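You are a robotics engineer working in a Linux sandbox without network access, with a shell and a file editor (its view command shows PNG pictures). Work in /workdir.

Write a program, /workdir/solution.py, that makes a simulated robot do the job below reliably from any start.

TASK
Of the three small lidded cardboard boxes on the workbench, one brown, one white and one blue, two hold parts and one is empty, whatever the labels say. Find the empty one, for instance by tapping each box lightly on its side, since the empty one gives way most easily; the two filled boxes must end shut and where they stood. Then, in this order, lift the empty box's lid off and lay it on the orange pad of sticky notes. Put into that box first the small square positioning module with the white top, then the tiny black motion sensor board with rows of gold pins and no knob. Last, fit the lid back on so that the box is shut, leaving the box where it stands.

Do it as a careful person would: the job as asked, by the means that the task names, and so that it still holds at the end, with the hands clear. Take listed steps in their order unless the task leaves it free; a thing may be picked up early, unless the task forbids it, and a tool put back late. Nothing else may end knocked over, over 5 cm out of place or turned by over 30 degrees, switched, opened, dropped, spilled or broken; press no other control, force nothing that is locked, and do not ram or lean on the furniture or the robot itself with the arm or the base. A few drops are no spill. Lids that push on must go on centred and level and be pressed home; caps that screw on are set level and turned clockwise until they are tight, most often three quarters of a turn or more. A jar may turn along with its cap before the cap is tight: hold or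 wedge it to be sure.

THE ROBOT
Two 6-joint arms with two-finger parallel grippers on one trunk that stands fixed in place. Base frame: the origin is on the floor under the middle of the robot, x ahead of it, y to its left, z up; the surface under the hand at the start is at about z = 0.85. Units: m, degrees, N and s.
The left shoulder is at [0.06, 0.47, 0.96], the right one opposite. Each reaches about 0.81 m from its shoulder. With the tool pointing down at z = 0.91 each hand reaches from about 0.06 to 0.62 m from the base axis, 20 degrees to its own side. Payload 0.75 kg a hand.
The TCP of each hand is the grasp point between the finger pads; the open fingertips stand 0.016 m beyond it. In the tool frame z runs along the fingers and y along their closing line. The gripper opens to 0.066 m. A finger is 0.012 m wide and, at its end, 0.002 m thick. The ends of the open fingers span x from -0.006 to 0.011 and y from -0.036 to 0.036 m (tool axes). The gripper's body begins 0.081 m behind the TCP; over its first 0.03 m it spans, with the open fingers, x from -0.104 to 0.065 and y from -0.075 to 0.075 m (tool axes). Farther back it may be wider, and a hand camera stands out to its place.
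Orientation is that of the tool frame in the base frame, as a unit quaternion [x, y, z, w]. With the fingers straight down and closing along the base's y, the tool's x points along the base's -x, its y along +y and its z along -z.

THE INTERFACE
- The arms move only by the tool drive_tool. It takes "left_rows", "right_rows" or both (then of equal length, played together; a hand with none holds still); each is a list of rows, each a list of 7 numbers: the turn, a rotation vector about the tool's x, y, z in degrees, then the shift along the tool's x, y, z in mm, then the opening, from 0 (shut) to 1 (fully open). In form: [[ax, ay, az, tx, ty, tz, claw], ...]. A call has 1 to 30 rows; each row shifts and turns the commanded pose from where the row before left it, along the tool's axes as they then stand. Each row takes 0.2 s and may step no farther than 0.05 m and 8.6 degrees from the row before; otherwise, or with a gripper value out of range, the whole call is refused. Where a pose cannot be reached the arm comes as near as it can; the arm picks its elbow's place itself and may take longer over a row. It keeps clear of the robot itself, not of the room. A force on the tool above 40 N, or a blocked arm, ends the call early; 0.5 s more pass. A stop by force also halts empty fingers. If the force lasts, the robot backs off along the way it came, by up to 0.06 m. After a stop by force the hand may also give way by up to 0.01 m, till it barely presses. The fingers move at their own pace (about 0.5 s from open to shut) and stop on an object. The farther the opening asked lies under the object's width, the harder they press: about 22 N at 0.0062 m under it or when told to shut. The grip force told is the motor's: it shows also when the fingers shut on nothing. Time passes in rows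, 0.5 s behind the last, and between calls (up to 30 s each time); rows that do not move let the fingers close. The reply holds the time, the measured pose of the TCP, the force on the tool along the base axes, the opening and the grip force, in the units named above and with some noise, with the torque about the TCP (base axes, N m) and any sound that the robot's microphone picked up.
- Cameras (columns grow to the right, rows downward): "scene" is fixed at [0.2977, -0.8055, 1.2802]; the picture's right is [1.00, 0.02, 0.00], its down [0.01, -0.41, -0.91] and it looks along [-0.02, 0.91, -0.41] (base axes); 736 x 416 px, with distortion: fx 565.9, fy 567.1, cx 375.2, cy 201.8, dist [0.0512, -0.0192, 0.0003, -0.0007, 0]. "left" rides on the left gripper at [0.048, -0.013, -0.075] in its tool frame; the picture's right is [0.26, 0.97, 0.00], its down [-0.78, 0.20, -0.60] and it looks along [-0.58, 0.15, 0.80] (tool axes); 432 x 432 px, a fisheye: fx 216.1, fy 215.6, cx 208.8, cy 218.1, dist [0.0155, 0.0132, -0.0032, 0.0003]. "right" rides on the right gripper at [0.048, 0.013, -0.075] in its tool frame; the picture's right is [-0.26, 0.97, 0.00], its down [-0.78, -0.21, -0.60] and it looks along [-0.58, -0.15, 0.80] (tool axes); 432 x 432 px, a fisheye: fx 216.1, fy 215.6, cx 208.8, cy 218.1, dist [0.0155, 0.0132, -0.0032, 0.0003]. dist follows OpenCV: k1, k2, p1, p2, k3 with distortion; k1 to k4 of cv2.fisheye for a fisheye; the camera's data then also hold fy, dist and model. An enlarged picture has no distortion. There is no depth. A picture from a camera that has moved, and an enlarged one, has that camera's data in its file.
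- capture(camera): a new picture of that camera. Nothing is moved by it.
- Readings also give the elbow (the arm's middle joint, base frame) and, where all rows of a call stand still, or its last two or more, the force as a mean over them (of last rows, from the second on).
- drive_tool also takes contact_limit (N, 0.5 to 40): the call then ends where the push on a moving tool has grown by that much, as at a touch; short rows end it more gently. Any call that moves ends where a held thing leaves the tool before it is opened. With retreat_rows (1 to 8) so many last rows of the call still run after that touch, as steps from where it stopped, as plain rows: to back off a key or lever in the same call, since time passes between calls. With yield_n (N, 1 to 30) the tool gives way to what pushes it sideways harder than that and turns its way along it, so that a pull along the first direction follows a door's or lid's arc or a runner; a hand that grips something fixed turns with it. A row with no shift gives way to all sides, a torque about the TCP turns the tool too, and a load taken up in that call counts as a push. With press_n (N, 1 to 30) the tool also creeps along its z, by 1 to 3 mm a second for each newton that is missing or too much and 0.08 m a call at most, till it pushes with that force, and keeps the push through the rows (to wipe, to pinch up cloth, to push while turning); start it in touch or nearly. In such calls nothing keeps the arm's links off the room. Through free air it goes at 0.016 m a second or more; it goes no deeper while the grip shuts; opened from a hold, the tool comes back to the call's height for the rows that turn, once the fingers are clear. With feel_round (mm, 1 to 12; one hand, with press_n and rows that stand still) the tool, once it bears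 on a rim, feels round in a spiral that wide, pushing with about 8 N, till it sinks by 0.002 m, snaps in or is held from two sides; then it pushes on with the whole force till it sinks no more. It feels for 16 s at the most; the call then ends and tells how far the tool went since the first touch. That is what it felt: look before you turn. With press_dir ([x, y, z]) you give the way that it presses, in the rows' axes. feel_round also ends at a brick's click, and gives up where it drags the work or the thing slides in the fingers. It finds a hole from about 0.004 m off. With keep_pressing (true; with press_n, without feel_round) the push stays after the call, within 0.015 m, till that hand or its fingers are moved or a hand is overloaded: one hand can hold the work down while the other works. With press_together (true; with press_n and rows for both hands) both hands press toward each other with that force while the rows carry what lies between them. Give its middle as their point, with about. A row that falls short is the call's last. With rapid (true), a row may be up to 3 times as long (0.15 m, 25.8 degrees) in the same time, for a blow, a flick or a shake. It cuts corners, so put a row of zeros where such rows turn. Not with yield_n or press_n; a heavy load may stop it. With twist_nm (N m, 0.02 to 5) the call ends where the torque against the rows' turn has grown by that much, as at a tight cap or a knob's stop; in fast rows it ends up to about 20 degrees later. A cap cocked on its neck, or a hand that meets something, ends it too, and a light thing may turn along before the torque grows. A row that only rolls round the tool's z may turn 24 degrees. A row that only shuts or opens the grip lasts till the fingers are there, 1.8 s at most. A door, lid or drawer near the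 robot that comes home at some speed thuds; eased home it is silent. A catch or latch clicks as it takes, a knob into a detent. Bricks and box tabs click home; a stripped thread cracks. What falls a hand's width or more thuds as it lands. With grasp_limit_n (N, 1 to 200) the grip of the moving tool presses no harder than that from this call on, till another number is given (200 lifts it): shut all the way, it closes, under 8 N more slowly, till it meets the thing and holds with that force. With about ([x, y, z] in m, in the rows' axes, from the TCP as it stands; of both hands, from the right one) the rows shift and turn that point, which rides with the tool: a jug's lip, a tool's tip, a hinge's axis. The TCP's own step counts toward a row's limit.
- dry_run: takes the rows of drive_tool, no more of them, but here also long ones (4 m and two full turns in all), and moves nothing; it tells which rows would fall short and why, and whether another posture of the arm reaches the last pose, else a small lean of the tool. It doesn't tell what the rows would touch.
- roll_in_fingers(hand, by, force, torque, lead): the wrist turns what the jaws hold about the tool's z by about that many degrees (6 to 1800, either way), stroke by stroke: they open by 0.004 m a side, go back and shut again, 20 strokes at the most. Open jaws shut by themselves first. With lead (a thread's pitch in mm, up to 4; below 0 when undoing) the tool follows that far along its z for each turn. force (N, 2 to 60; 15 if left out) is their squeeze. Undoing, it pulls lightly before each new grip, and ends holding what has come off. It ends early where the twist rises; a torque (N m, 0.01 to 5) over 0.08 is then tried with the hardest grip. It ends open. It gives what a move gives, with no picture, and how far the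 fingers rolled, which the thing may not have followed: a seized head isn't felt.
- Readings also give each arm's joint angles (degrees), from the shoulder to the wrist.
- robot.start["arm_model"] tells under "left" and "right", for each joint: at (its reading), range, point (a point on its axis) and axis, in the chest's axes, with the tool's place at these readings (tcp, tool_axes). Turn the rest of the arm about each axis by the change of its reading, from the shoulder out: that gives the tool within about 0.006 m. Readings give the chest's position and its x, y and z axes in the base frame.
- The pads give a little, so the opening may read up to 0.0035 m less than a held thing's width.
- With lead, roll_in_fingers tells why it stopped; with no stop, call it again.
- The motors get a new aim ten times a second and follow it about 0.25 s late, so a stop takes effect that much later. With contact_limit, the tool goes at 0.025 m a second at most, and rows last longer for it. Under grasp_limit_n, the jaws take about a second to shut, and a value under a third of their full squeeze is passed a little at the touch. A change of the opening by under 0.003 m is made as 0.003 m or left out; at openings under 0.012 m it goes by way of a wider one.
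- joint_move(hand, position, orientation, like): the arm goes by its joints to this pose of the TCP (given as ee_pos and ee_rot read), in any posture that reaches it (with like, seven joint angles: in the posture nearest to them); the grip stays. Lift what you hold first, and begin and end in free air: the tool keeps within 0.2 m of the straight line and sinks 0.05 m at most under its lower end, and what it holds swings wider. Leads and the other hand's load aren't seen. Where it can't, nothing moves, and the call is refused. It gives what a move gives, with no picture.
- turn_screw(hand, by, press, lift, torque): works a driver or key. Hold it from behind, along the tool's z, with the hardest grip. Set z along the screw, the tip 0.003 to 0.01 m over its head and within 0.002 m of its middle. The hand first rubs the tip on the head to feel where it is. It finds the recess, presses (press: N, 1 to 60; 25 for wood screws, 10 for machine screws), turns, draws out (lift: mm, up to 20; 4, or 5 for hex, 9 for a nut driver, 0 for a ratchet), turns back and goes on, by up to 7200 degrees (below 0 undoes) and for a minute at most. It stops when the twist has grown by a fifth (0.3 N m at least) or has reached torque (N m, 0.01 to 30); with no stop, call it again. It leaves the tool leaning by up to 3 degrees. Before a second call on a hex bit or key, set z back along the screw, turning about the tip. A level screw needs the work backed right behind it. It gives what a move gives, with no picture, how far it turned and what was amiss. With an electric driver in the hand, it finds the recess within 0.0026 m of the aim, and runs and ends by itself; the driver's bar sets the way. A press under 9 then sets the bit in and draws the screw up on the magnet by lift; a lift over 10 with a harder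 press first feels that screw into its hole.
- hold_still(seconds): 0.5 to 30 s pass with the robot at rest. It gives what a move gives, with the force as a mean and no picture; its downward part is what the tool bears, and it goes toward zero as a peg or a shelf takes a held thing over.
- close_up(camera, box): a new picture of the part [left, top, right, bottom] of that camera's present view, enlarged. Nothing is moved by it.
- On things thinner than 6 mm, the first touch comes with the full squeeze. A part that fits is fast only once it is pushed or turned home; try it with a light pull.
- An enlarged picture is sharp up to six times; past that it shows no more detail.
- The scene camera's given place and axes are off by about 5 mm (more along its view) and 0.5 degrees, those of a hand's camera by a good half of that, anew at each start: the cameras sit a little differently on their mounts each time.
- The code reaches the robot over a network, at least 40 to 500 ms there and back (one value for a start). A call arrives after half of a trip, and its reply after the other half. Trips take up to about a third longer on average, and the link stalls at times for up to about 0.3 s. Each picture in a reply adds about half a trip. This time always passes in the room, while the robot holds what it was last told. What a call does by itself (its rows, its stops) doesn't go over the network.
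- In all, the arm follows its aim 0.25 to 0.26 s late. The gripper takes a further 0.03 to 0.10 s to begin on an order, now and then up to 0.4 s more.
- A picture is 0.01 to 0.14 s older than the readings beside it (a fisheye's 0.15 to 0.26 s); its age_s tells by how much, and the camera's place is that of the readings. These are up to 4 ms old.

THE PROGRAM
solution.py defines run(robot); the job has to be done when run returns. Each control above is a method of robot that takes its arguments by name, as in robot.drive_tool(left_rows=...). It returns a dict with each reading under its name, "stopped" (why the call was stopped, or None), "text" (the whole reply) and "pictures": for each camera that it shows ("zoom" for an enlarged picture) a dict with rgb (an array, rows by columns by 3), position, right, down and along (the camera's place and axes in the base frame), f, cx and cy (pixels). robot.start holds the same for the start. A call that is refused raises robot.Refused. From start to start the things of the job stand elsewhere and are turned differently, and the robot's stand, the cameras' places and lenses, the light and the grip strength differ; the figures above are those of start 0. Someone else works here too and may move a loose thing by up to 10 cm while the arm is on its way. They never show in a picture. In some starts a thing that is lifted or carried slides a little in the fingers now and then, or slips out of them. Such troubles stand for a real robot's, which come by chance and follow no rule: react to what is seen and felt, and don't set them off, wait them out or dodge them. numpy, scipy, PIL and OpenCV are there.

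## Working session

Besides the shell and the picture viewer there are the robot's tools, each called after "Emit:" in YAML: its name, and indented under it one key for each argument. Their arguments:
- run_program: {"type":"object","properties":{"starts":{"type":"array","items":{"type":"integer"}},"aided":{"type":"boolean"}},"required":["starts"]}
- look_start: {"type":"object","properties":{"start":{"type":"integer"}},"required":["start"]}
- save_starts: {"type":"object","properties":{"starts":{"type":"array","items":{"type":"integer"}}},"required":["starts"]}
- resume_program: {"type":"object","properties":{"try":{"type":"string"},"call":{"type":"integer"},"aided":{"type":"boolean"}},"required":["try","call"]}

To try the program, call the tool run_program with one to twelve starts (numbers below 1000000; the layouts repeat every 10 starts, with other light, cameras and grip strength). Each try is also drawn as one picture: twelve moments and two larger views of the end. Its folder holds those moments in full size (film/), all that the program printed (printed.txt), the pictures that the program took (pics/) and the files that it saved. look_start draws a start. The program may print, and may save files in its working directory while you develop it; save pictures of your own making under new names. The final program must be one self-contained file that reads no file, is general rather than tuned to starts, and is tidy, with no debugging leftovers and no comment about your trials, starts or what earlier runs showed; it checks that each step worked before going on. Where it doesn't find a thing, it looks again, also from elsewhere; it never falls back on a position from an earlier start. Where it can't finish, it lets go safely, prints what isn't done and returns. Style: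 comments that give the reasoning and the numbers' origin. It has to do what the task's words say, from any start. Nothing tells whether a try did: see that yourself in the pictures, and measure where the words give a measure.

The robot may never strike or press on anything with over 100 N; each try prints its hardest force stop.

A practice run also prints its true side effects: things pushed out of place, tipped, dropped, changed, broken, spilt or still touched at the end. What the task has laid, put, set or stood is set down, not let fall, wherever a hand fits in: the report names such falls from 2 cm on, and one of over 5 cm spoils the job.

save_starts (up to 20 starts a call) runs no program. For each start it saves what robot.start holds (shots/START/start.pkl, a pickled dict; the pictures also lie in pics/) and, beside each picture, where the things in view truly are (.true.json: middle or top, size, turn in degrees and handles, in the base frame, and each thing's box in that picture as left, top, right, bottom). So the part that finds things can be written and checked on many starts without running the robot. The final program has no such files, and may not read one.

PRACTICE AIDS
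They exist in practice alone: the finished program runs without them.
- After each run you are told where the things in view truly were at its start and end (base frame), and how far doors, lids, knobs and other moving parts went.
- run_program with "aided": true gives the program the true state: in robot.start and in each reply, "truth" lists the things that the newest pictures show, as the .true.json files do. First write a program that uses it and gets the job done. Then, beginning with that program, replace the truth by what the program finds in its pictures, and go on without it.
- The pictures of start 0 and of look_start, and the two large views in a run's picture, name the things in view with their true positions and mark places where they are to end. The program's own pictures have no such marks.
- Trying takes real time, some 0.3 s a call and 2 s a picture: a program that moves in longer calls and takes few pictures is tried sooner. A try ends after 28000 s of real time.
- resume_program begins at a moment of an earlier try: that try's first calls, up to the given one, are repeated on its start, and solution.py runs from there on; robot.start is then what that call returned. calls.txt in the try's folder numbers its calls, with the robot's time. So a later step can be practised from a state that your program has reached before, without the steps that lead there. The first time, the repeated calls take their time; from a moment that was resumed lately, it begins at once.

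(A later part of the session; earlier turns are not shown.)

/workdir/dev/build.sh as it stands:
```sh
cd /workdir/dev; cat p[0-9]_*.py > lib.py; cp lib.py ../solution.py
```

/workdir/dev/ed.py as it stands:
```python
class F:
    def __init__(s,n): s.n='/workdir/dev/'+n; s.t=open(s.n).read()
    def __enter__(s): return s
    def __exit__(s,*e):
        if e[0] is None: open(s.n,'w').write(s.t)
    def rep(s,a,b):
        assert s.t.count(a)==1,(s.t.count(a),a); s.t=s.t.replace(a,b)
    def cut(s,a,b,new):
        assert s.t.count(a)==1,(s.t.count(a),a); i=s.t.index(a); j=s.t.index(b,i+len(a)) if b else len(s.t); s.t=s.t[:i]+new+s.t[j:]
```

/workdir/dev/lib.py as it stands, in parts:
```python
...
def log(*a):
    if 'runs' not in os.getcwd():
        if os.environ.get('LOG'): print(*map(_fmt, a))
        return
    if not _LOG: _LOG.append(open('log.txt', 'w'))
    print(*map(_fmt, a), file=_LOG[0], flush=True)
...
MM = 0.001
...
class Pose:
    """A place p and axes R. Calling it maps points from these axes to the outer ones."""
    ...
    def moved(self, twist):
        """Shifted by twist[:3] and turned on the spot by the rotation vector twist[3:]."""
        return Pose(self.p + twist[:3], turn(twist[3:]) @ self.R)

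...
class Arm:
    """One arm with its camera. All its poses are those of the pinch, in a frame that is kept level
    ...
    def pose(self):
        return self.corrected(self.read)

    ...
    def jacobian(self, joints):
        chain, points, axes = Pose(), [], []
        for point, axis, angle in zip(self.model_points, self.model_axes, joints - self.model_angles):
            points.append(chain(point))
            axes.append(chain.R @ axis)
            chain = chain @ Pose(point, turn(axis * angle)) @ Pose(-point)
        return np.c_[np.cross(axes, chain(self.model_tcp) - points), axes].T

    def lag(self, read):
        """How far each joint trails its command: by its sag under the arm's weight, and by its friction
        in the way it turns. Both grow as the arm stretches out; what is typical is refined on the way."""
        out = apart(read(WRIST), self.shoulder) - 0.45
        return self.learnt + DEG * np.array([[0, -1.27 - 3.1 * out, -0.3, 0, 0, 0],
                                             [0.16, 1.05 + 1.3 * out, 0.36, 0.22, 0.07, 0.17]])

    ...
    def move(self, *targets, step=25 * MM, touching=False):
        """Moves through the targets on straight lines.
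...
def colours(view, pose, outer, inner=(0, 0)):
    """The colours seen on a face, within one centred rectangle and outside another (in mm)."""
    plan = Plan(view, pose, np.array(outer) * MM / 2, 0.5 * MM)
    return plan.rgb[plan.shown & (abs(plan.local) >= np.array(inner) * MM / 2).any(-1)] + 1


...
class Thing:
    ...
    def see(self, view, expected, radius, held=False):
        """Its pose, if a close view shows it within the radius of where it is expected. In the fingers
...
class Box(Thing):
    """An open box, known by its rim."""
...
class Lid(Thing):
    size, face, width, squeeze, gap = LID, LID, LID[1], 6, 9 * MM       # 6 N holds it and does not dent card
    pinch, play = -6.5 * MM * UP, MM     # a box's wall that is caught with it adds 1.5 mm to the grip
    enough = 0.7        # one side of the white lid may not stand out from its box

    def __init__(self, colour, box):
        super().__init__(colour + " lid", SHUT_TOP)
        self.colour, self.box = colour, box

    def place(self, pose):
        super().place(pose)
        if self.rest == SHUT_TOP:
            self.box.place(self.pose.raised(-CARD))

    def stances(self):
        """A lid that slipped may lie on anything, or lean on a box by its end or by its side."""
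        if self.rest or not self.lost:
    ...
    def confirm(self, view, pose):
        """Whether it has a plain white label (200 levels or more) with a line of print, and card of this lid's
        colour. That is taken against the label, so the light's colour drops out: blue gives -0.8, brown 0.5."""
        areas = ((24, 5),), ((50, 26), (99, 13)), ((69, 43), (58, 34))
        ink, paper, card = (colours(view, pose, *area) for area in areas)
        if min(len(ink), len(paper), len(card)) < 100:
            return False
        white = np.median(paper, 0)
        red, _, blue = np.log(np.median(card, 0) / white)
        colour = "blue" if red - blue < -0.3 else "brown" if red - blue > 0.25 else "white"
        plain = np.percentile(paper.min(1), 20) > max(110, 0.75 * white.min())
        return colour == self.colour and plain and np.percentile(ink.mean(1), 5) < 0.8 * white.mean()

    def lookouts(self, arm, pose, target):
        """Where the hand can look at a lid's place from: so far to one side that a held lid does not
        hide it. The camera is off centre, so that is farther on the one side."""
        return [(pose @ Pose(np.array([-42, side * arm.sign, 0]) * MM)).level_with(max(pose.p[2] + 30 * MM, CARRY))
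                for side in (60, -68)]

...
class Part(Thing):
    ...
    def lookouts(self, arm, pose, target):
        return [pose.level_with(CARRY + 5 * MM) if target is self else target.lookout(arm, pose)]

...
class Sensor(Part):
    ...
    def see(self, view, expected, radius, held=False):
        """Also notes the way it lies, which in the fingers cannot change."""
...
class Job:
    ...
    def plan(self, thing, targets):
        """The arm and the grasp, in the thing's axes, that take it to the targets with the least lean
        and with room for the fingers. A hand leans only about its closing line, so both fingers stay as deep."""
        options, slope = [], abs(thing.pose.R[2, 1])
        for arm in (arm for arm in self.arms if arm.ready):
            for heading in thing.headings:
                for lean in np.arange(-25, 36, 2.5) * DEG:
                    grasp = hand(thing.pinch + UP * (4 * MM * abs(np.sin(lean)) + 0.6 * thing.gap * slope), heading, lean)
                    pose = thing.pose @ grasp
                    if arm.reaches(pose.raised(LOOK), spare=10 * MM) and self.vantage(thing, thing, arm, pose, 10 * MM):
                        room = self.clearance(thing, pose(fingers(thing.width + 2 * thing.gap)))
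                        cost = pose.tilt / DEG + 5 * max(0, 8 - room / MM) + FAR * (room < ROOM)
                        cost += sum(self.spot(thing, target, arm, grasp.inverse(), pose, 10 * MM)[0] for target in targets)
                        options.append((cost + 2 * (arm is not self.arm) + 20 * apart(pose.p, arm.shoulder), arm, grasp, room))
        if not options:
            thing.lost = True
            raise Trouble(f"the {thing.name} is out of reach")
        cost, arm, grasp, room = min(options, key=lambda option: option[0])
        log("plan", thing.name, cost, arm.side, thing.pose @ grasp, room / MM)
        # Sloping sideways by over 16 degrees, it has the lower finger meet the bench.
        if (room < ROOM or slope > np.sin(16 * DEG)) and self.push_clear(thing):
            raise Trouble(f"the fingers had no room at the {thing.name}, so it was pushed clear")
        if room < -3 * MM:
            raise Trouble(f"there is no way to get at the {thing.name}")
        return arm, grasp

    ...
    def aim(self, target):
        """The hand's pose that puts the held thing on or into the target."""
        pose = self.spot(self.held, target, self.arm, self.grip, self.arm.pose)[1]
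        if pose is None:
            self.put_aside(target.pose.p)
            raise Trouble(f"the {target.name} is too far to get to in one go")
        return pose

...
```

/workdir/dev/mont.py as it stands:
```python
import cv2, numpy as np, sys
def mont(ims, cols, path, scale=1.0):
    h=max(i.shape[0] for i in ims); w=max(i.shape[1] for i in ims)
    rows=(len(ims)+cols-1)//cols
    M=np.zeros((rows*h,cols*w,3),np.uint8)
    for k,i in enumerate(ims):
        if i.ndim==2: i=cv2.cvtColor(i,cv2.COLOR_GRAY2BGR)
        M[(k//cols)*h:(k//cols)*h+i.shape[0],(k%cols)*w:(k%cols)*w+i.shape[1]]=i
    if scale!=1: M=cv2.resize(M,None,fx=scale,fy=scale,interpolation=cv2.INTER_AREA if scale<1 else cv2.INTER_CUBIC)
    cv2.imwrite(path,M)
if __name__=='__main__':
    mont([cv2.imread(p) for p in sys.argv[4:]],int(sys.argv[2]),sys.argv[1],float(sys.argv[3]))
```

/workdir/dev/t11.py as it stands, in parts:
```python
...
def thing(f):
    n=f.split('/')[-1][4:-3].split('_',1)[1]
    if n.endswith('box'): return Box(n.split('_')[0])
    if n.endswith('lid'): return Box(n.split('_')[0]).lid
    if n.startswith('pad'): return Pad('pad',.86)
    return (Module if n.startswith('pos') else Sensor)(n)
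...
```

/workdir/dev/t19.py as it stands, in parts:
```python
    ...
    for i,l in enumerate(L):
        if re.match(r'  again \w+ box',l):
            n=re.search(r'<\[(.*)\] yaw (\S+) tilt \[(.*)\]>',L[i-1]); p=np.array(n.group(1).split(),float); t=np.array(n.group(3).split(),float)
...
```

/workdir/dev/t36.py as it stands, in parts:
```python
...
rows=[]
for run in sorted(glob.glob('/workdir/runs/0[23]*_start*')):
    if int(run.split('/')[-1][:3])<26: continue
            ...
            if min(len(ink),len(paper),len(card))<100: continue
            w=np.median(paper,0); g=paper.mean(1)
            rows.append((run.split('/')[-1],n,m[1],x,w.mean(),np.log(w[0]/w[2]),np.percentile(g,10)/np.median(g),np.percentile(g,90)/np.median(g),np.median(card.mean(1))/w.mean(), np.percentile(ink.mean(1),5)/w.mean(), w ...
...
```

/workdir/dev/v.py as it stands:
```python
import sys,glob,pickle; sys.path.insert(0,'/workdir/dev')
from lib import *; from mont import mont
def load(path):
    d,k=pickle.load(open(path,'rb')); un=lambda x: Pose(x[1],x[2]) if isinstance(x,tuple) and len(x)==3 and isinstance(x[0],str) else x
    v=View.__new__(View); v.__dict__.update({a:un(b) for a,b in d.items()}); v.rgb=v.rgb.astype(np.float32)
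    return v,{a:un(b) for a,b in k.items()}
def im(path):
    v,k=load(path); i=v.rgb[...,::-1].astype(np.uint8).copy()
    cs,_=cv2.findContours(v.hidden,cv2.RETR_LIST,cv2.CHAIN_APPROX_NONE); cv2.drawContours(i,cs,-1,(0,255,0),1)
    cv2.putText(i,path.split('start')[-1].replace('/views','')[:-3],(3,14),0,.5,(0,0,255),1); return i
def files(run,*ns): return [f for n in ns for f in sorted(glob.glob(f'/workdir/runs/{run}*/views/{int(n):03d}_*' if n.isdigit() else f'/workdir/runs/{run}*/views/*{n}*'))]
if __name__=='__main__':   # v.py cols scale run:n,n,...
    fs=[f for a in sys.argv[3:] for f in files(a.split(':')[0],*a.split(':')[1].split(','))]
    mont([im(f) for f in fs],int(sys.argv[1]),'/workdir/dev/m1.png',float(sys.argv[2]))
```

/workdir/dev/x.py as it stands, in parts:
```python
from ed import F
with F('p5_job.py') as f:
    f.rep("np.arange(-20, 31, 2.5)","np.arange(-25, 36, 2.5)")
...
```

View /workdir/dev/m1.png

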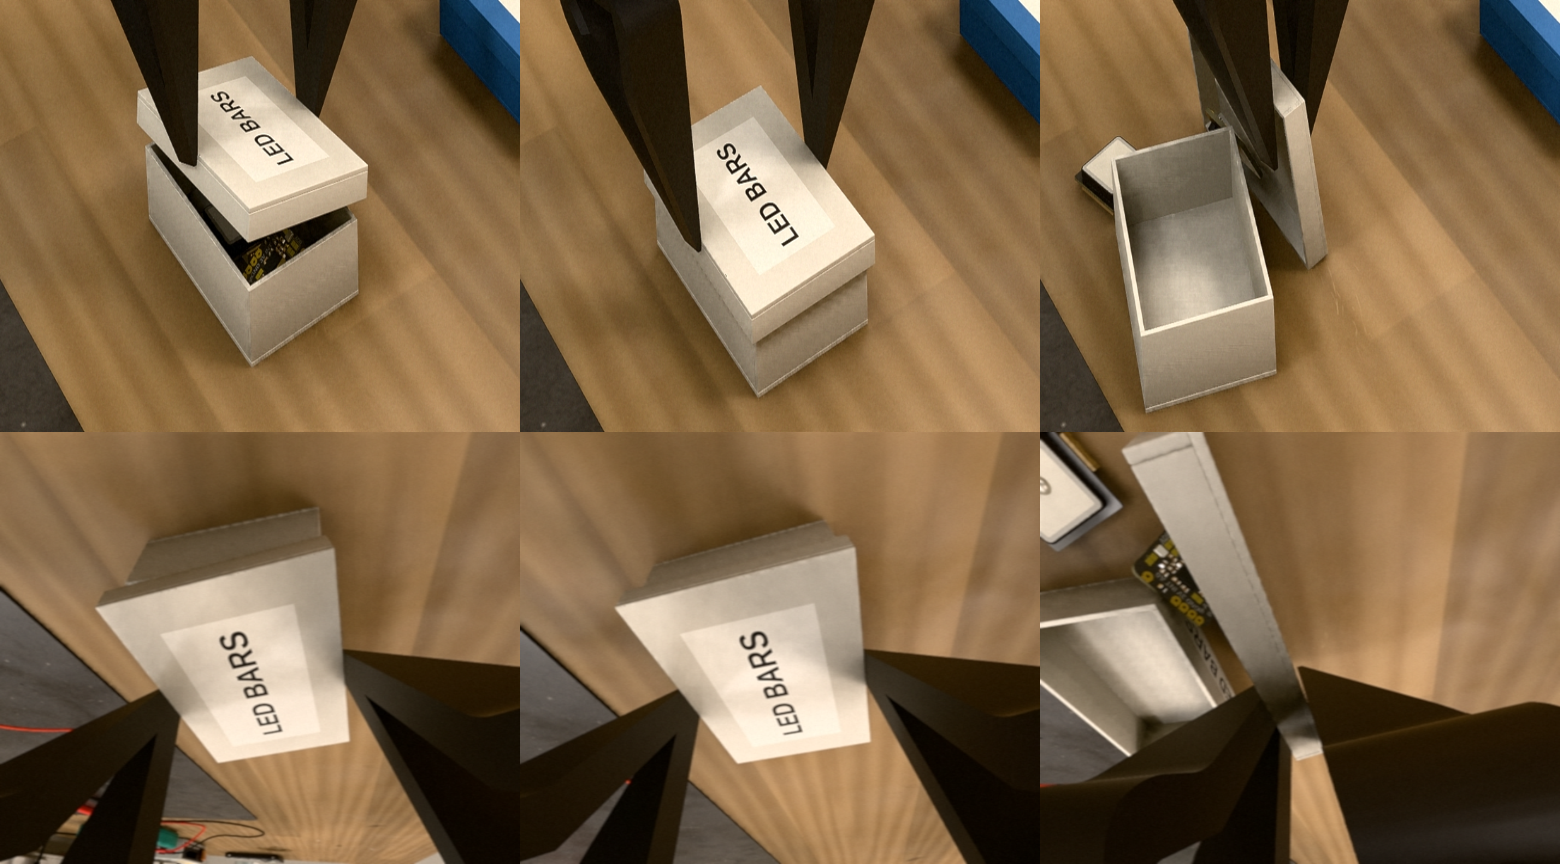

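```bash
cd /workdir/dev && cat > e_step.py <<'EOF'

def run(robot):
    start = dict(robot.start); robot.start.update(pickle.load(open('/workdir/shots/151/start.pkl', 'rb')) | {k: v for k, v in start.items() if k.startswith('right_')})
    arm = Arm(robot, 'right'); arm.opening = 0; arm.roll = 0
    arm.aim = arm.read.moved(arm.jacobian(arm.joints) @ arm.lag(arm.read)[0])
    send, n = arm.send, [0]
    def shot():
        r = robot.close_up(camera='scene', box=[275, 268, 375, 348]); cv2.imwrite(f'z{n[0]:02d}.png', r['pictures']['zoom']['rgb'][..., ::-1]); n[0] += 1
    def stepwise(aims, **o):
        for a in aims:
            d = (a.p - arm.aim.p) / MM
            try: send([a], **o)
            finally:
                print(n[0], 'cmd', d, 'read', arm.read.p / MM, 'w', round(arm.width / MM, 1), arm.reply['right_ft_force']); shot()
    arm.send = stepwise; arm.wait = lambda: None
    arm.move(Pose(arm.pose.p + np.array([-11, -11, -1.3]) * MM, arm.pose.R), step=4 * MM, touching=True)
EOF
cat lib.py e_step.py > ../solution.py
```

```text
(no output)
```

Emit:
resume_program:
  try: "043_start151"
  call: 320

```text
start 151: the program crashed; ended at 578 s after 12 calls; force stops 0; side effects: none; picture: runs/048_start151/film.png
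truly, at the start (base frame, m): 
truly, at the end (base frame, m): 
0 cmd [-1.2  1.2 10.5] read [390.8  48.2 892.2] w 48.1 [3.1, 3.0, -3.8]
1 cmd [-2.8 -2.8 -0.3] read [389.2  46.4 890.9] w 48.1 [23.5, 29.7, 0.7]
2 cmd [-2.7 -2.8 -0.7] read [386.7  42.6 889.8] w 48.1 [22.3, 27.8, 0.4]
3 cmd [-3.3 -2.3 -0.5] read [383.3  41.  889.1] w 48.1 [19.2, 27.0, 0.3]
4 cmd [-2.7 -2.8 -0.7] read [380.7  37.8 889.4] w 48.1 [19.4, 26.8, 0.6]
5 cmd [0. 0. 0.] read [379.6  38.5 897. ] w 32.8 [-8.6, -12.9, -3.5]
Traceback (most recent call last):
  File "solution.py", line 1489, in run
    arm.move(Pose(arm.pose.p + np.array([-11, -11, -1.3]) * MM, arm.pose.R), step=4 * MM, touching=True)
    ~~~~~~~~^^^^^^^^^^^^^^^^^^^^^^^^^^^^^^^^^^^^^^^^^^^^^^^^^^^^^^^^^^^^^^^^^^^^^^^^^^^^^^^^^^^^^^^^^^^^
  File "solution.py", line 509, in move
    self.send(aims[1:] + [pushed] * 5 + self.between(pushed, way[-1].moved(self.jacobian(joints) @ sag), 0.045))
    ~~~~~~~~~^^^^^^^^^^^^^^^^^^^^^^^^^^^^^^^^^^^^^^^^^^^^^^^^^^^^^^^^^^^^^^^^^^^^^^^^^^^^^^^^^^^^^^^^^^^^^^^^^^^
  File "solution.py", line 1485, in stepwise
    try: send([a], **o)
         ~~~~^^^^^^^^^^
  File "solution.py", line 470, in send
    raise Trouble(f"the {self.side} arm was stopped: {self.reply['stopped']}")
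<run_path>.Trouble: the right arm was stopped: stopped in row 1 (right hand): the held thing left the tool; the commanded pose is now the measured one
```

```bash
cd /workdir/dev && sh build.sh && python3 - <<'EOF'
import cv2,glob
from mont import mont
mont([cv2.imread(f) for f in sorted(glob.glob('/workdir/runs/048_start151/z*.png'))],3,'m1.png',0.95)
EOF
```

```text
(no output)
```

View /workdir/dev/m1.png

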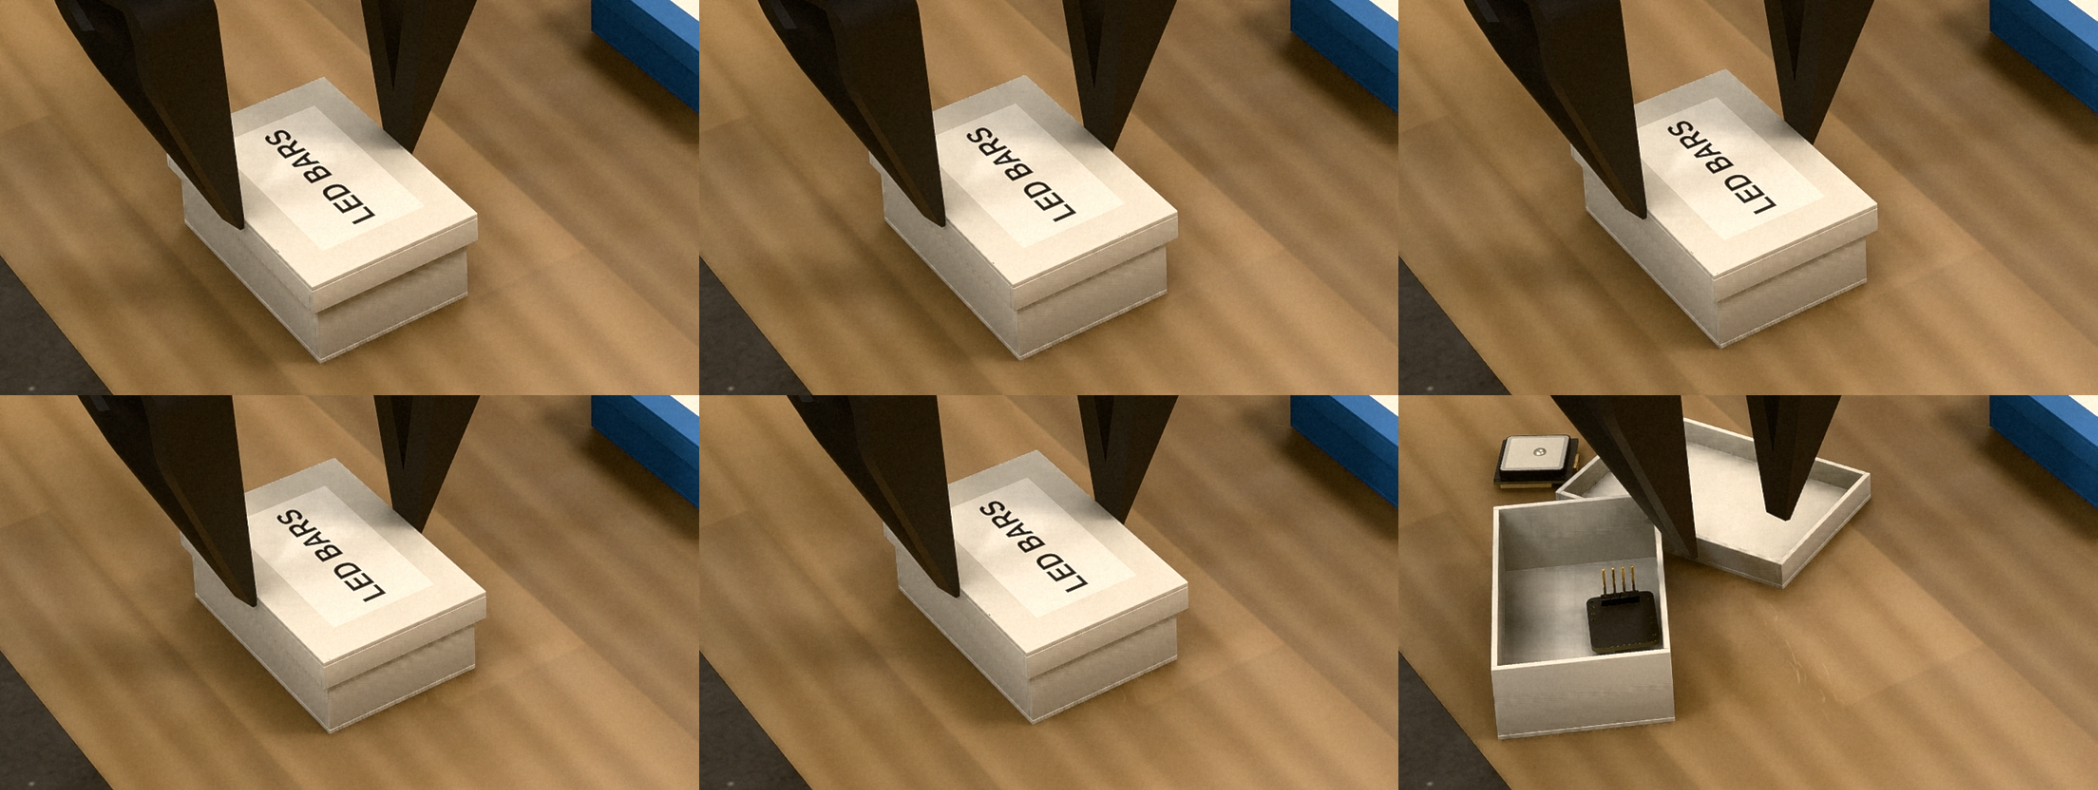

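```bash
cd /workdir/dev && python3 - <<'EOF'
t=open('e_step.py').read()
i=t.index("    arm.send = stepwise")
t=t[:i]+'''    def both():
        shot(); r = robot.close_up(camera='right', box=[110, 130, 310, 260]); cv2.imwrite(f'h{n[0]:02d}.png', r['pictures']['zoom']['rgb'][..., ::-1])
    robot.hold_still(seconds=8); both()
    for d in ([0, 0, 15], [-11, -11, 0], [-11, -11, 0], [11, 11, 0]):
        arm.move(Pose(arm.pose.p + np.array(d) * MM, arm.pose.R), step=4 * MM, touching=True); print(d, arm.read.p / MM, arm.width / MM); both()
'''
open('e_step2.py','w').write(t)
EOF
cat lib.py e_step2.py > ../solution.py; grep -h 'gripped white lid' ../runs/0{32,36,39,43}_*/log.txt | awk '{gsub(/[<\[\]>]/," "); print $7, $11}' | sort -n | tr '\n' '|'
```

```text
-7.8 0.2|-7.7 -0.1|-7.6 -17.3|-7.4 4.8|-7.3 -0.1|-7.3 -0.1|-7.3 0.1|-7.2 -0.|-7.2 0.1|-7.1 0.1|-7. -0.|-7. -0.|-7. 0.1|-7. 0.2|-6.9 -0.1|-6.9 -0.1|-6.9 0.1|-6.9 0.3|-6.8 0.1|-6.6 -0.2|-6.6 0.1|-6.5 -0.1|-6.5 -0.2|-6.5 0.3|-6.4 -0.|-6.4 0.4|-6.4 2.6|-6.3 -0.2|-6.3 0.|-6.3 0.1|-6.2 -0.2|-6.2 0.1|-6.2 0.2|-6.1 -0.|-6.1 -0.2|-6.1 -0.2|-6.1 -5.1|-6.1 0.1|-6.1 0.1|-6. 0.1|-6. 12.2|-6. 12.6|-5.9 -0.1|-5.9 0.|-5.9 5.|-5.8 -0.2|-5.8 -4.9|-5.7 9.9|-5.7 9.9|-5.6 -0.1|-5.6 -2.6|-5.6 0.1|-5.6 12.3|-5.6 14.7|-5.5 -12.4|-5.5 0.1|-5.5 14.9|-5.4 -0.|-5.4 -0.1|-5.4 14.8|-5.3 -0.|-5.3 -5.|-5.3 10.|-5.2 -0.1|-5.2 0.1|-5.2 10.1|-5.2 14.8|-5. 12.5|-5. 17.1|-4.9 -15.1|-4.9 -17.1|-4.9 2.3|-4.8 -14.9|-4.8 -2.2|-4.8 14.6|-4.8 14.8|-4.8 17.2|-4.7 10.|-4.6 12.3|-4.5 -14.9|-4.5 14.8|-4.5 7.6|-4.4 12.3|-4.3 -0.|-4.1 14.7|-3.9 0.|-3.9 12.5|
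```

Emit:
resume_program:
  try: "043_start151"
  call: 320

```text
start 151: the program ran to its end; ended at 600 s after 21 calls; force stops 0; side effects: parts box lid is still touched; picture: runs/049_start151/film.png
truly, at the start (base frame, m): 
truly, at the end (base frame, m): 
[0, 0, 15] [391.8  49.1 908.6] 48.099999999999994
[-11, -11, 0] [380.6  37.2 905.7] 48.099999999999994
[-11, -11, 0] [368.8  26.3 903. ] 48.099999999999994
[11, 11, 0] [380.1  36.9 903.2] 48.099999999999994
```

```bash
cd /workdir/dev && sh build.sh && python3 - <<'EOF'
import cv2,glob
from mont import mont
d=sorted(glob.glob('/workdir/runs/*_start151'))[-1]
mont([cv2.imread(f)[30:330,150:560] for f in sorted(glob.glob(d+'/z*.png'))[:3]]+[cv2.resize(cv2.imread(f),(410,300)) for f in sorted(glob.glob(d+'/h*.png'))[:3]],3,'m1.png',1.3)
EOF
```

```text
(no output)
```

View /workdir/dev/m1.png

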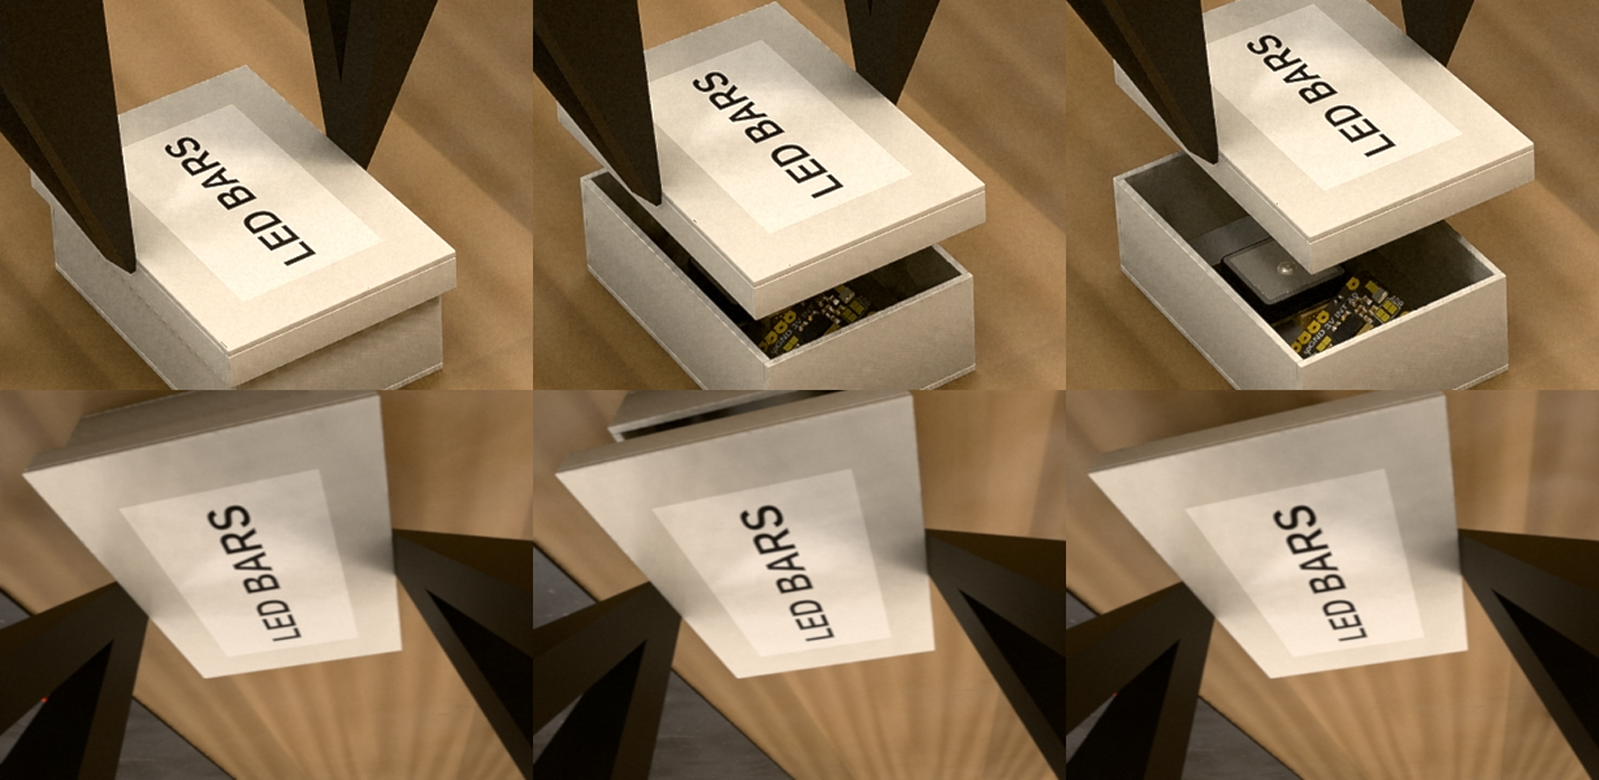

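```bash
cd /workdir/dev && python3 - <<'EOF'
t=open('e_step.py').read()
t=t.replace('''        r = robot.close_up(camera='scene', box=[275, 268, 375, 348]); cv2.imwrite(f'z{n[0]:02d}.png', r['pictures']['zoom']['rgb'][..., ::-1]); n[0] += 1
''','''        r = robot.close_up(camera='right', box=[100, 70, 300, 270]); cv2.imwrite(f'z{n[0]:02d}.png', r['pictures']['zoom']['rgb'][..., ::-1]); n[0] += 1
''')
t=t.replace("            try: send([a], **o)","            if n[0] >= 5:\n                for _ in range(6): shot()\n            try: send([a], **o)")
open('e_step3.py','w').write(t)
EOF
cat lib.py e_step3.py > ../solution.py
```

```text
(no output)
```

Emit:
resume_program:
  try: "043_start151"
  call: 320

```text
start 151: the program ran to its end; ended at 603 s after 58 calls; force stops 0; side effects: parts box lid is still touched; picture: runs/050_start151/film.png
truly, at the start (base frame, m): 
truly, at the end (base frame, m): 
0 cmd [-1.2  1.2 10.5] read [390.8  48.2 892.2] w 48.1 [3.1, 3.0, -3.8]
1 cmd [-2.8 -2.8 -0.3] read [389.4  46.4 890.7] w 48.1 [22.0, 29.7, 0.4]
2 cmd [-2.7 -2.8 -0.7] read [386.7  42.7 889.6] w 48.1 [20.9, 28.7, 0.9]
3 cmd [-3.3 -2.3 -0.5] read [383.3  40.9 889.5] w 48.1 [19.2, 27.3, 0.1]
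4 cmd [-2.7 -2.8 -0.7] read [380.3  37.4 889.5] w 48.1 [19.3, 26.6, 0.8]
11 cmd [0. 0. 0.] read [379.8  37.3 890. ] w 48.1 [15.8, 21.3, -1.1]
18 cmd [0. 0. 0.] read [379.4  37.4 890.9] w 48.1 [11.9, 16.5, -0.6]
25 cmd [0. 0. 0.] read [379.2  37.3 891.8] w 48.1 [9.6, 12.5, -2.0]
32 cmd [0. 0. 0.] read [379.3  37.8 893. ] w 48.1 [8.4, 11.0, -1.4]
39 cmd [0. 0. 0.] read [379.1  37.9 893.9] w 48.1 [7.2, 9.9, -1.8]
46 cmd [  1.8  -1.5 -10.5] read [379.5  38.6 894.8] w 48.1 [-3.2, -3.1, -0.4]
```

```bash
cd /workdir/dev && sh build.sh && python3 - <<'EOF'
import cv2,glob
from mont import mont
d=sorted(glob.glob('/workdir/runs/*_start151'))[-1]
mont([cv2.imread(f) for f in sorted(glob.glob(d+'/z*.png'))[:12]],4,'m1.png',.85)
EOF
```

```text
(no output)
```

View /workdir/dev/m1.png

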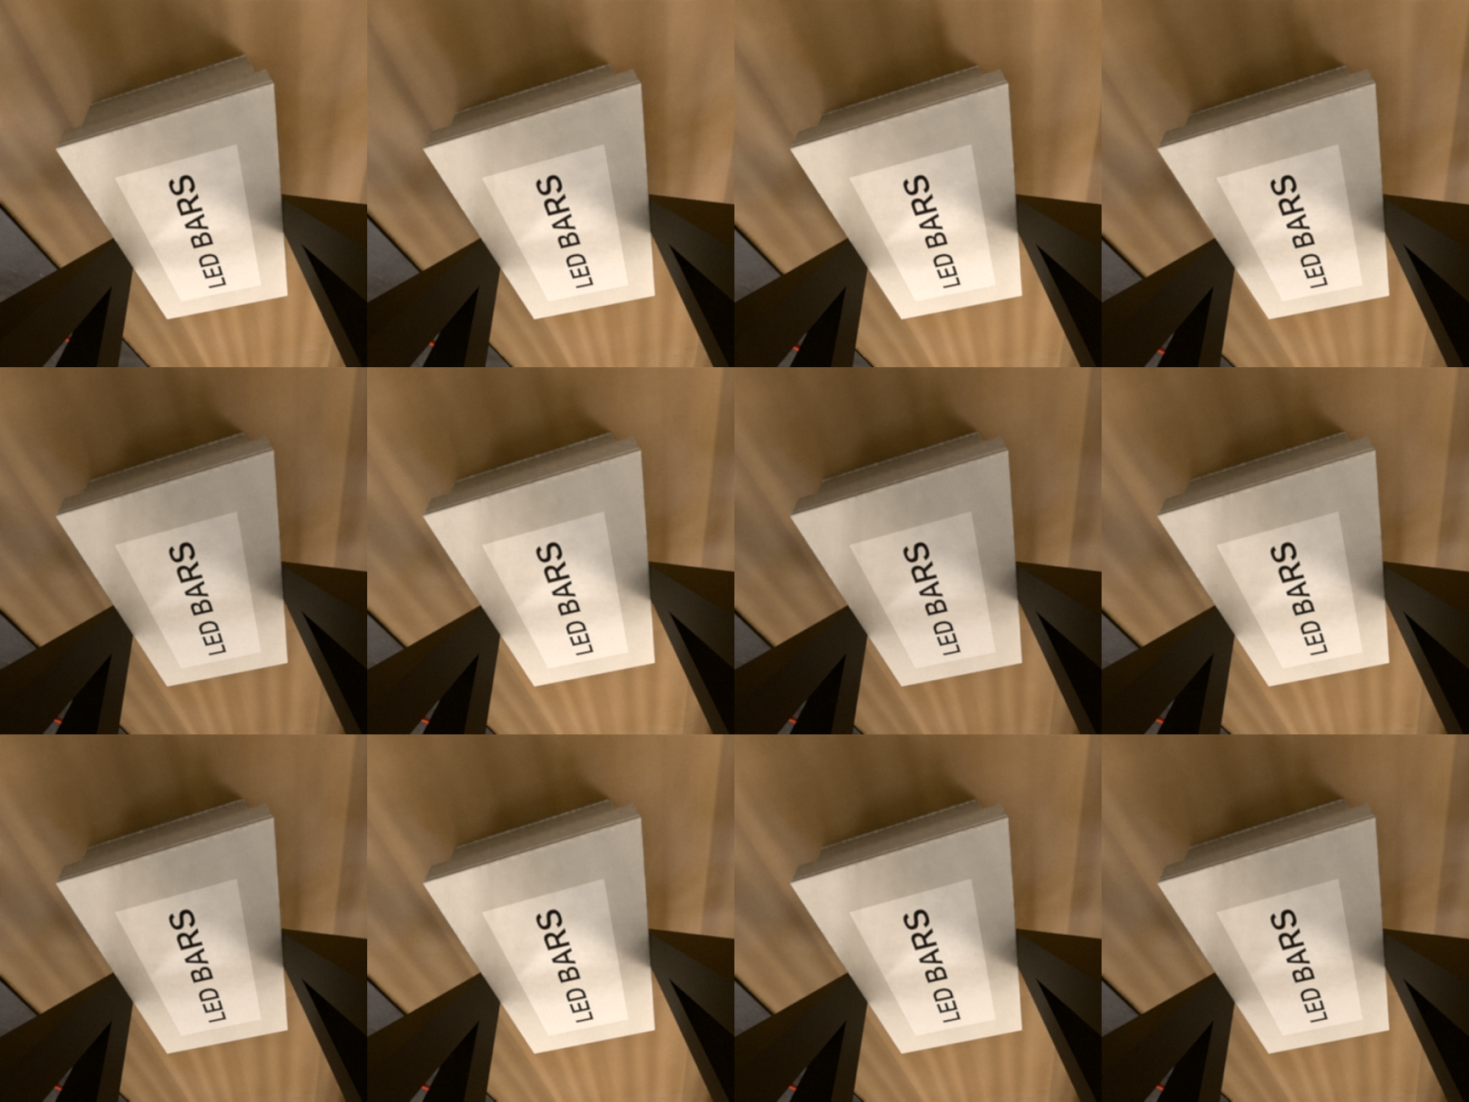

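```bash
cd /workdir/dev && python3 - <<'EOF'
import re,glob
# where in the job did things leave the tool?
n=0;fits=0
for run in sorted(glob.glob('/workdir/runs/0*')):
    try: L=[l for l in open(run+'/log.txt') if not l.startswith(('    ','  force','  waiting'))]
    except: continue
    infit=False;k=0
    for l in L:
        if re.match(r'  again \w+ box',l): infit=True;k=0;fits+=1
        if l.startswith(('check','STEP')): infit=False
        if l.startswith('  miss') and l.strip().endswith(' 1'): k+=1
        if 'TROUBLE' in l and infit: print(run[-12:],k,l[8:90].strip())
print(fits)
t=open('e_step.py').read()
t=t[:t.index("    send, n = ")]+'''    base = arm.pose
    def at(s, dz): return Pose(base.p + np.array([s, s, dz]) * MM, base.R)
    try:
        for name, dz, slide in PLAN:
            zs = []
            for k in range(6):
                for p in ((at(-11, dz), at(0, dz)) if slide else (at(0, dz), at(0, 0))):
                    arm.move(p, step=4 * MM, touching=True); zs.append((arm.pose.p[2] - base.p[2]) / MM)
            print(name, dz, 'ok', np.array(zs))
    except Trouble as t:
        print(name, dz, 'FLIP at', k, np.array(zs), str(t)[30:90])
'''
open('e_step4.py','w').write(t)
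EOF
(cat lib.py e_step4.py; echo "PLAN=[('slide',1,1),('press',-5,0),('slide',-1.3,1),('slide',-3,1),('slide',-5,1)]") > ../solution.py
```

```text
s/026_start9 0 the right arm was stopped: stopped in row 6 (right hand): the held thing left the
s/027_start4 0 the left arm was stopped: stopped in row 7 (left hand): the held thing left the to
s/027_start4 0 the left arm was stopped: stopped in row 8 (left hand): the held thing left the to
s/030_start4 0 the left arm was stopped: stopped in row 5 (left hand): the held thing left the to
043_start151 2 the right arm was stopped: stopped in row 10 (right hand): the held thing left the
224
```

Emit:
resume_program:
  try: "043_start151"
  call: 320

```text
start 151: the program ran to its end; ended at 844 s after 150 calls; force stops 0; side effects: parts box was pushed out of place; parts box lid is still touched; picture: runs/051_start151/film.png
truly, at the start (base frame, m): 
truly, at the end (base frame, m): 
slide 1 ok [-2.2  0.6  0.2  0.8 -1.1  1.  -1.8  2.1 -0.6  0.3 -3.3  3.4]
press -5 ok [-2.6 -0.5 -3.1  3.2 -4.   5.  -2.4 -1.2 -4.9  1.  -4.8  0.1]
slide -1.3 ok [-2.5  1.7 -3.1  1.9 -2.3  2.1 -3.1  1.5 -2.5 -2.2 -3.4 -1.7]
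slide -3 ok [-3.7 -2.  -3.5 -3.5 -4.3 -1.1 -4.7 -3.9 -4.4 -3.  -4.9 -0.3]
slide -5 ok [-5.1 -2.8 -5.2 -3.5 -5.8 -3.6 -6.  -3.6 -7.7 -2.8 -5.6 -8.2]
```

```bash
cd /workdir/dev && sh build.sh && python3 - <<'EOF'
import cv2,glob
from mont import mont
d='/workdir/runs/051_start151'
fs=sorted(glob.glob(d+'/film/*.png')); im=[cv2.imread(f) for f in fs]; print(fs[-12:],im[0].shape)
h,w=im[0].shape[:2]
mont([cv2.resize(i[int(h*.5):int(h*.95),int(w*.25):int(w*.65)],None,fx=1.5,fy=1.5) for i in im],4,'m1.png',1)
EOF
```

```text
['/workdir/runs/051_start151/film/00_567s.png', '/workdir/runs/051_start151/film/01_597s.png', '/workdir/runs/051_start151/film/02_597s.png', '/workdir/runs/051_start151/film/03_630s.png', '/workdir/runs/051_start151/film/04_665s.png', '/workdir/runs/051_start151/film/05_701s.png', '/workdir/runs/051_start151/film/06_701s.png', '/workdir/runs/051_start151/film/07_738s.png', '/workdir/runs/051_start151/film/08_780s.png', '/workdir/runs/051_start151/film/09_822s.png', '/workdir/runs/051_start151/film/10_822s.png', '/workdir/runs/051_start151/film/11_844s.png'] (400, 640, 3)
```

View /workdir/dev/m1.png

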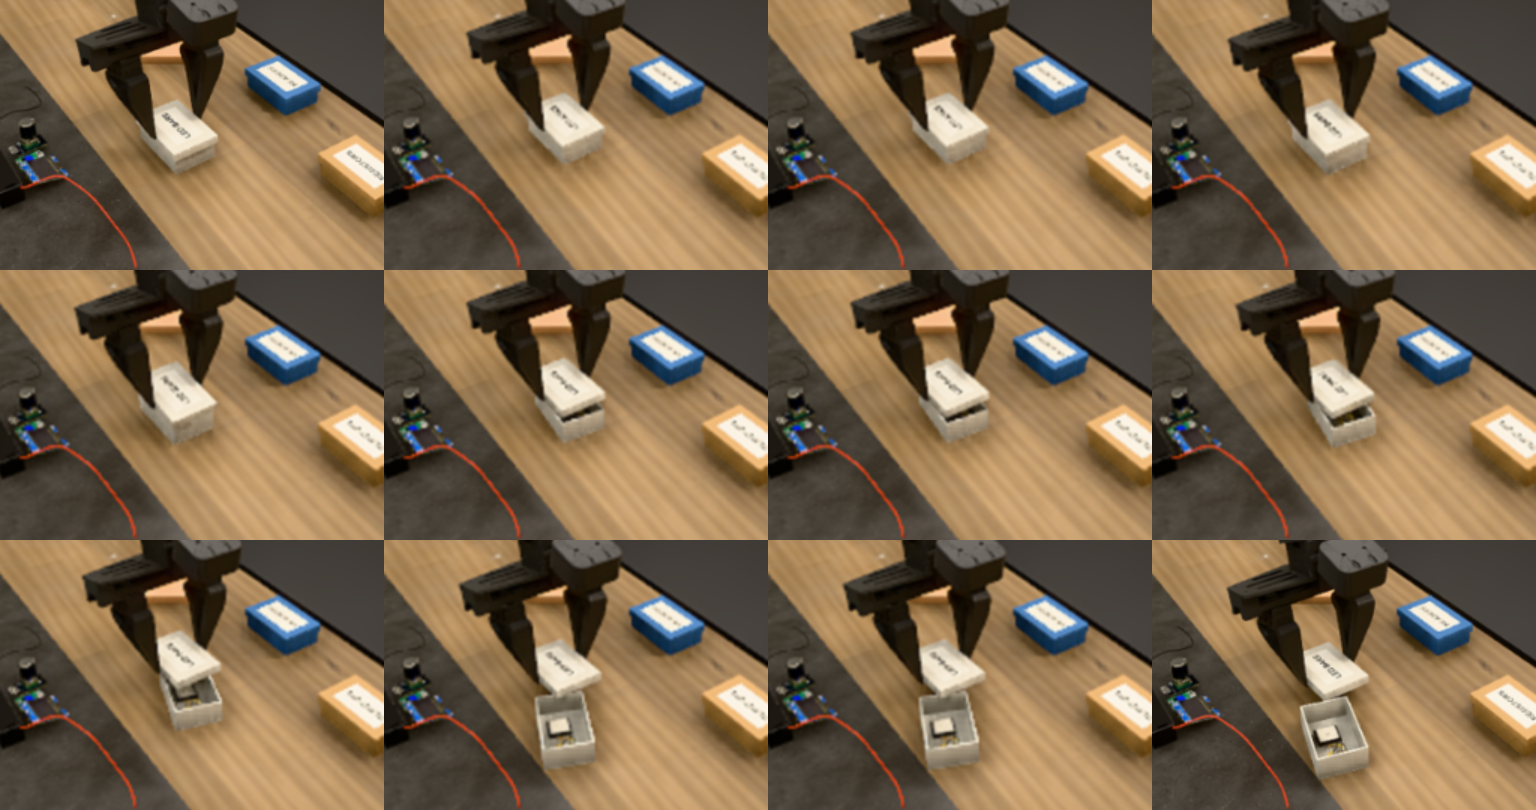

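```bash
cd /workdir/dev && (cat lib.py e_step4.py; echo "PLAN=[('slide',-2,1),('slide',-3.5,1),('slide',-5,1)]") > ../solution.py
```

```text
(no output)
```

Emit:
resume_program:
  try: "043_start151"
  call: 320

```text
start 151: the program ran to its end; ended at 731 s after 85 calls; force stops 0; side effects: parts box lid is still touched; picture: runs/052_start151/film.png
truly, at the start (base frame, m): 
truly, at the end (base frame, m): 
slide -2 ok [-2.  -0.1 -3.3 -1.  -3.4 -1.3 -3.6 -1.5 -3.9 -2.6 -3.6 -3.8]
slide -3.5 ok [-3.8 -0.9 -3.8 -3.1 -3.9 -1.2 -3.9 -3.  -4.  -3.6 -3.8 -0.8]
slide -5 ok [-3.4  0.1 -4.3 -0.3 -4.1  0.9 -3.9 -0.3 -3.7  3.7  1.2  0.4]
```

```bash
cd /workdir/dev && (cat lib.py e_step4.py; echo "PLAN=[('slide',-1.3,1),('slide',-2.6,1),('slide',-6,1)]") > ../solution.py
```

```text
(no output)
```

Emit:
resume_program:
  try: "043_start151"
  call: 320

```text
start 151: the program ran to its end; ended at 727 s after 81 calls; force stops 0; side effects: parts box lid is still touched; picture: runs/053_start151/film.png
truly, at the start (base frame, m): 
truly, at the end (base frame, m): 
slide -1.3 ok [-3.  -0.9 -2.1  0.9 -1.5 -0.2 -3.2 -1.7 -3.6  3.6 -3.4  1.7]
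slide -2.6 ok [-3.7 -1.2 -3.3 -1.3 -3.  -3.2 -3.7 -1.1 -3.7 -3.3 -3.4 -0.3]
slide -6 ok [-3.5 -3.7 -3.7 -3.8 -3.5  0.4 -3.8 -3.6 -4.2 -4.  -4.5 -0.7]
```

```bash
cd /workdir/dev; python3 - <<'EOF'
t=open('t36.py').read()
i=t.index("            w=np.median(paper,0)")
t=t[:i]+'''            w=np.median(paper,0); tint=np.log(card[:,0]/card[:,2])-np.log(w[0]/w[2])
            lo,hi={'white':(-.3,.25),'blue':(-9,-.3),'brown':(.25,9)}[m[1]]
            rows.append((run.split('/')[-1],n,m[1],x,z,float(((tint>lo)&(tint<hi)).mean()),float(np.median(tint))))
print(len(rows))
for r in sorted(rows,key=lambda r:r[5])[:22]: print(r)
for c in ('white','blue','brown'): print(c,np.percentile([r[6] for r in rows if r[2]==c and r[3]<600],[0,1,50,99,100]).round(2).tolist())
'''
t=t.replace("0[23]*_start*","0[234]*_start*")
open('t42.py','w').write(t)
EOF
python3 t42.py
```

```text
1637
('038_start8', 34, 'white', 642.6, 874.0, 0.3703281677301732, 0.7564948797225952)
('038_start8', 32, 'white', 637.7, 882.1, 0.386052871467639, 0.7719902992248535)
('038_start7', 27, 'white', 649.0, 870.3, 0.39243391066545125, 0.5072470903396606)
('038_start8', 33, 'white', 647.1, 877.2, 0.4783500455788514, 0.2871301770210266)
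('038_start7', 26, 'white', 657.7, 869.9, 0.48495897903372837, 0.29992571473121643)
('043_start151', 139, 'white', 270.8, 852.5, 0.5462625341841386, 0.07610277831554413)
('038_start7', 25, 'white', 653.0, 881.3, 0.5537830446672743, 0.20596009492874146)
('036_start11', 52, 'white', 291.4, 870.6, 0.9801731996353692, 0.03686198592185974)
('032_start11', 123, 'white', 293.2, 871.7, 0.9890610756608933, 0.02567894384264946)
('036_start11', 79, 'white', 287.6, 866.6, 0.9981768459434822, 4.333085234975442e-05)
('026_start2', 3, 'white', 383.8, 876.2, 1.0, 0.05148264765739441)
('026_start2', 4, 'white', 372.8, 873.3, 1.0, 0.054173678159713745)
('026_start2', 5, 'white', 374.0, 873.9, 1.0, 0.055694736540317535)
('026_start2', 7, 'white', 385.6, 873.5, 1.0, 0.042843036353588104)
('026_start2', 8, 'white', 378.7, 872.6, 1.0, 0.05776762589812279)
('026_start2', 9, 'white', 379.0, 872.6, 1.0, 0.054336532950401306)
('026_start2', 14, 'brown', 278.6, 868.4, 1.0, 0.6546865701675415)
('026_start2', 25, 'blue', 247.7, 878.2, 1.0, -0.8411874771118164)
('026_start2', 26, 'white', 377.5, 871.9, 1.0, 0.05597488209605217)
('026_start2', 27, 'white', 380.1, 873.8, 1.0, 0.04728473722934723)
('026_start2', 33, 'white', 382.1, 874.0, 1.0, 0.04927127808332443)
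('026_start2', 33, 'white', 382.1, 874.0, 1.0, 0.04927127808332443)
white [-0.01, -0.0, 0.04, 0.07, 0.08]
blue [-1.17, -1.14, -0.94, -0.72, -0.67]
brown [0.47, 0.5, 0.62, 0.78, 0.79]
```

```bash
cd /workdir/dev && python3 - <<'EOF'
from ed import F
with F('p4_find.py') as f:
    f.cut('''        """Whether it has a plain white label (200''','''    def lookouts(self, arm, pose, target):
        """Where the hand can look at a lid's''','''        """Whether it has a plain white label with a line of print, and card of this lid's colour all round."""
        areas = ((24, 5),), ((50, 26), (99, 13)), ((69, 43), (58, 34))
        ink, paper, card = (colours(view, pose, *area) for area in areas)
        if min(len(ink), len(paper), len(card)) < 100:
            return False
        white = np.median(paper, 0)
        red, _, blue = np.log(card / white).T
        low, high = self.TINTS[self.colour]
        plain = np.percentile(paper.min(1), 20) > max(110, 0.75 * white.min())      # a label is some 200 levels bright
        printed = np.percentile(ink.mean(1), 5) < 0.8 * white.mean()
        return plain and printed and ((low < red - blue) & (red - blue < high)).mean() > 0.8

''')
    f.rep('''    enough = 0.7        # one side of the white lid may not stand out from its box
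''','''    enough = 0.7        # one side of the white lid may not stand out from its box

    # Limits on the log of the card's red over blue. That is taken against the label, so the light's
    # colour drops out: blue card gives about -0.9, brown 0.6.
    TINTS = {"blue": (-np.inf, -0.3), "white": (-0.3, 0.25), "brown": (0.25, np.inf)}
''')
with F('p5_job.py') as f:
    f.rep('''        if room < -3 * MM:
            raise''','''        if room < -3 * MM:
            thing.lost = True
            raise''')
EOF
sh build.sh; cat > e_order.py <<'EOF'

_init = Job.__init__
def init(job, robot):
    _init(job, robot); job.boxes = job.boxes[::-1]
Job.__init__ = init
EOF
cat lib.py e_order.py > ../solution.py; python3 - <<'EOF'
from v import *
for run,n in (('043_start151','139'),('038_start7','25'),('038_start7','27'),('038_start8','33'),('043_start151','63'),('039_start21','2')):
    v,k=load(files(run,n)[0]); t=Box('white').lid; e=k.get('expected') or Pose(k['point']); t.pose=e
    if run.startswith('043'): t.rest=None
    print(run,n,t.see(v,e,.015) is not None)
EOF
```

```text
043_start151 139 False
038_start7 25 False
038_start7 27 False
038_start8 33 False
043_start151 63 True
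039_start21 2 True
```

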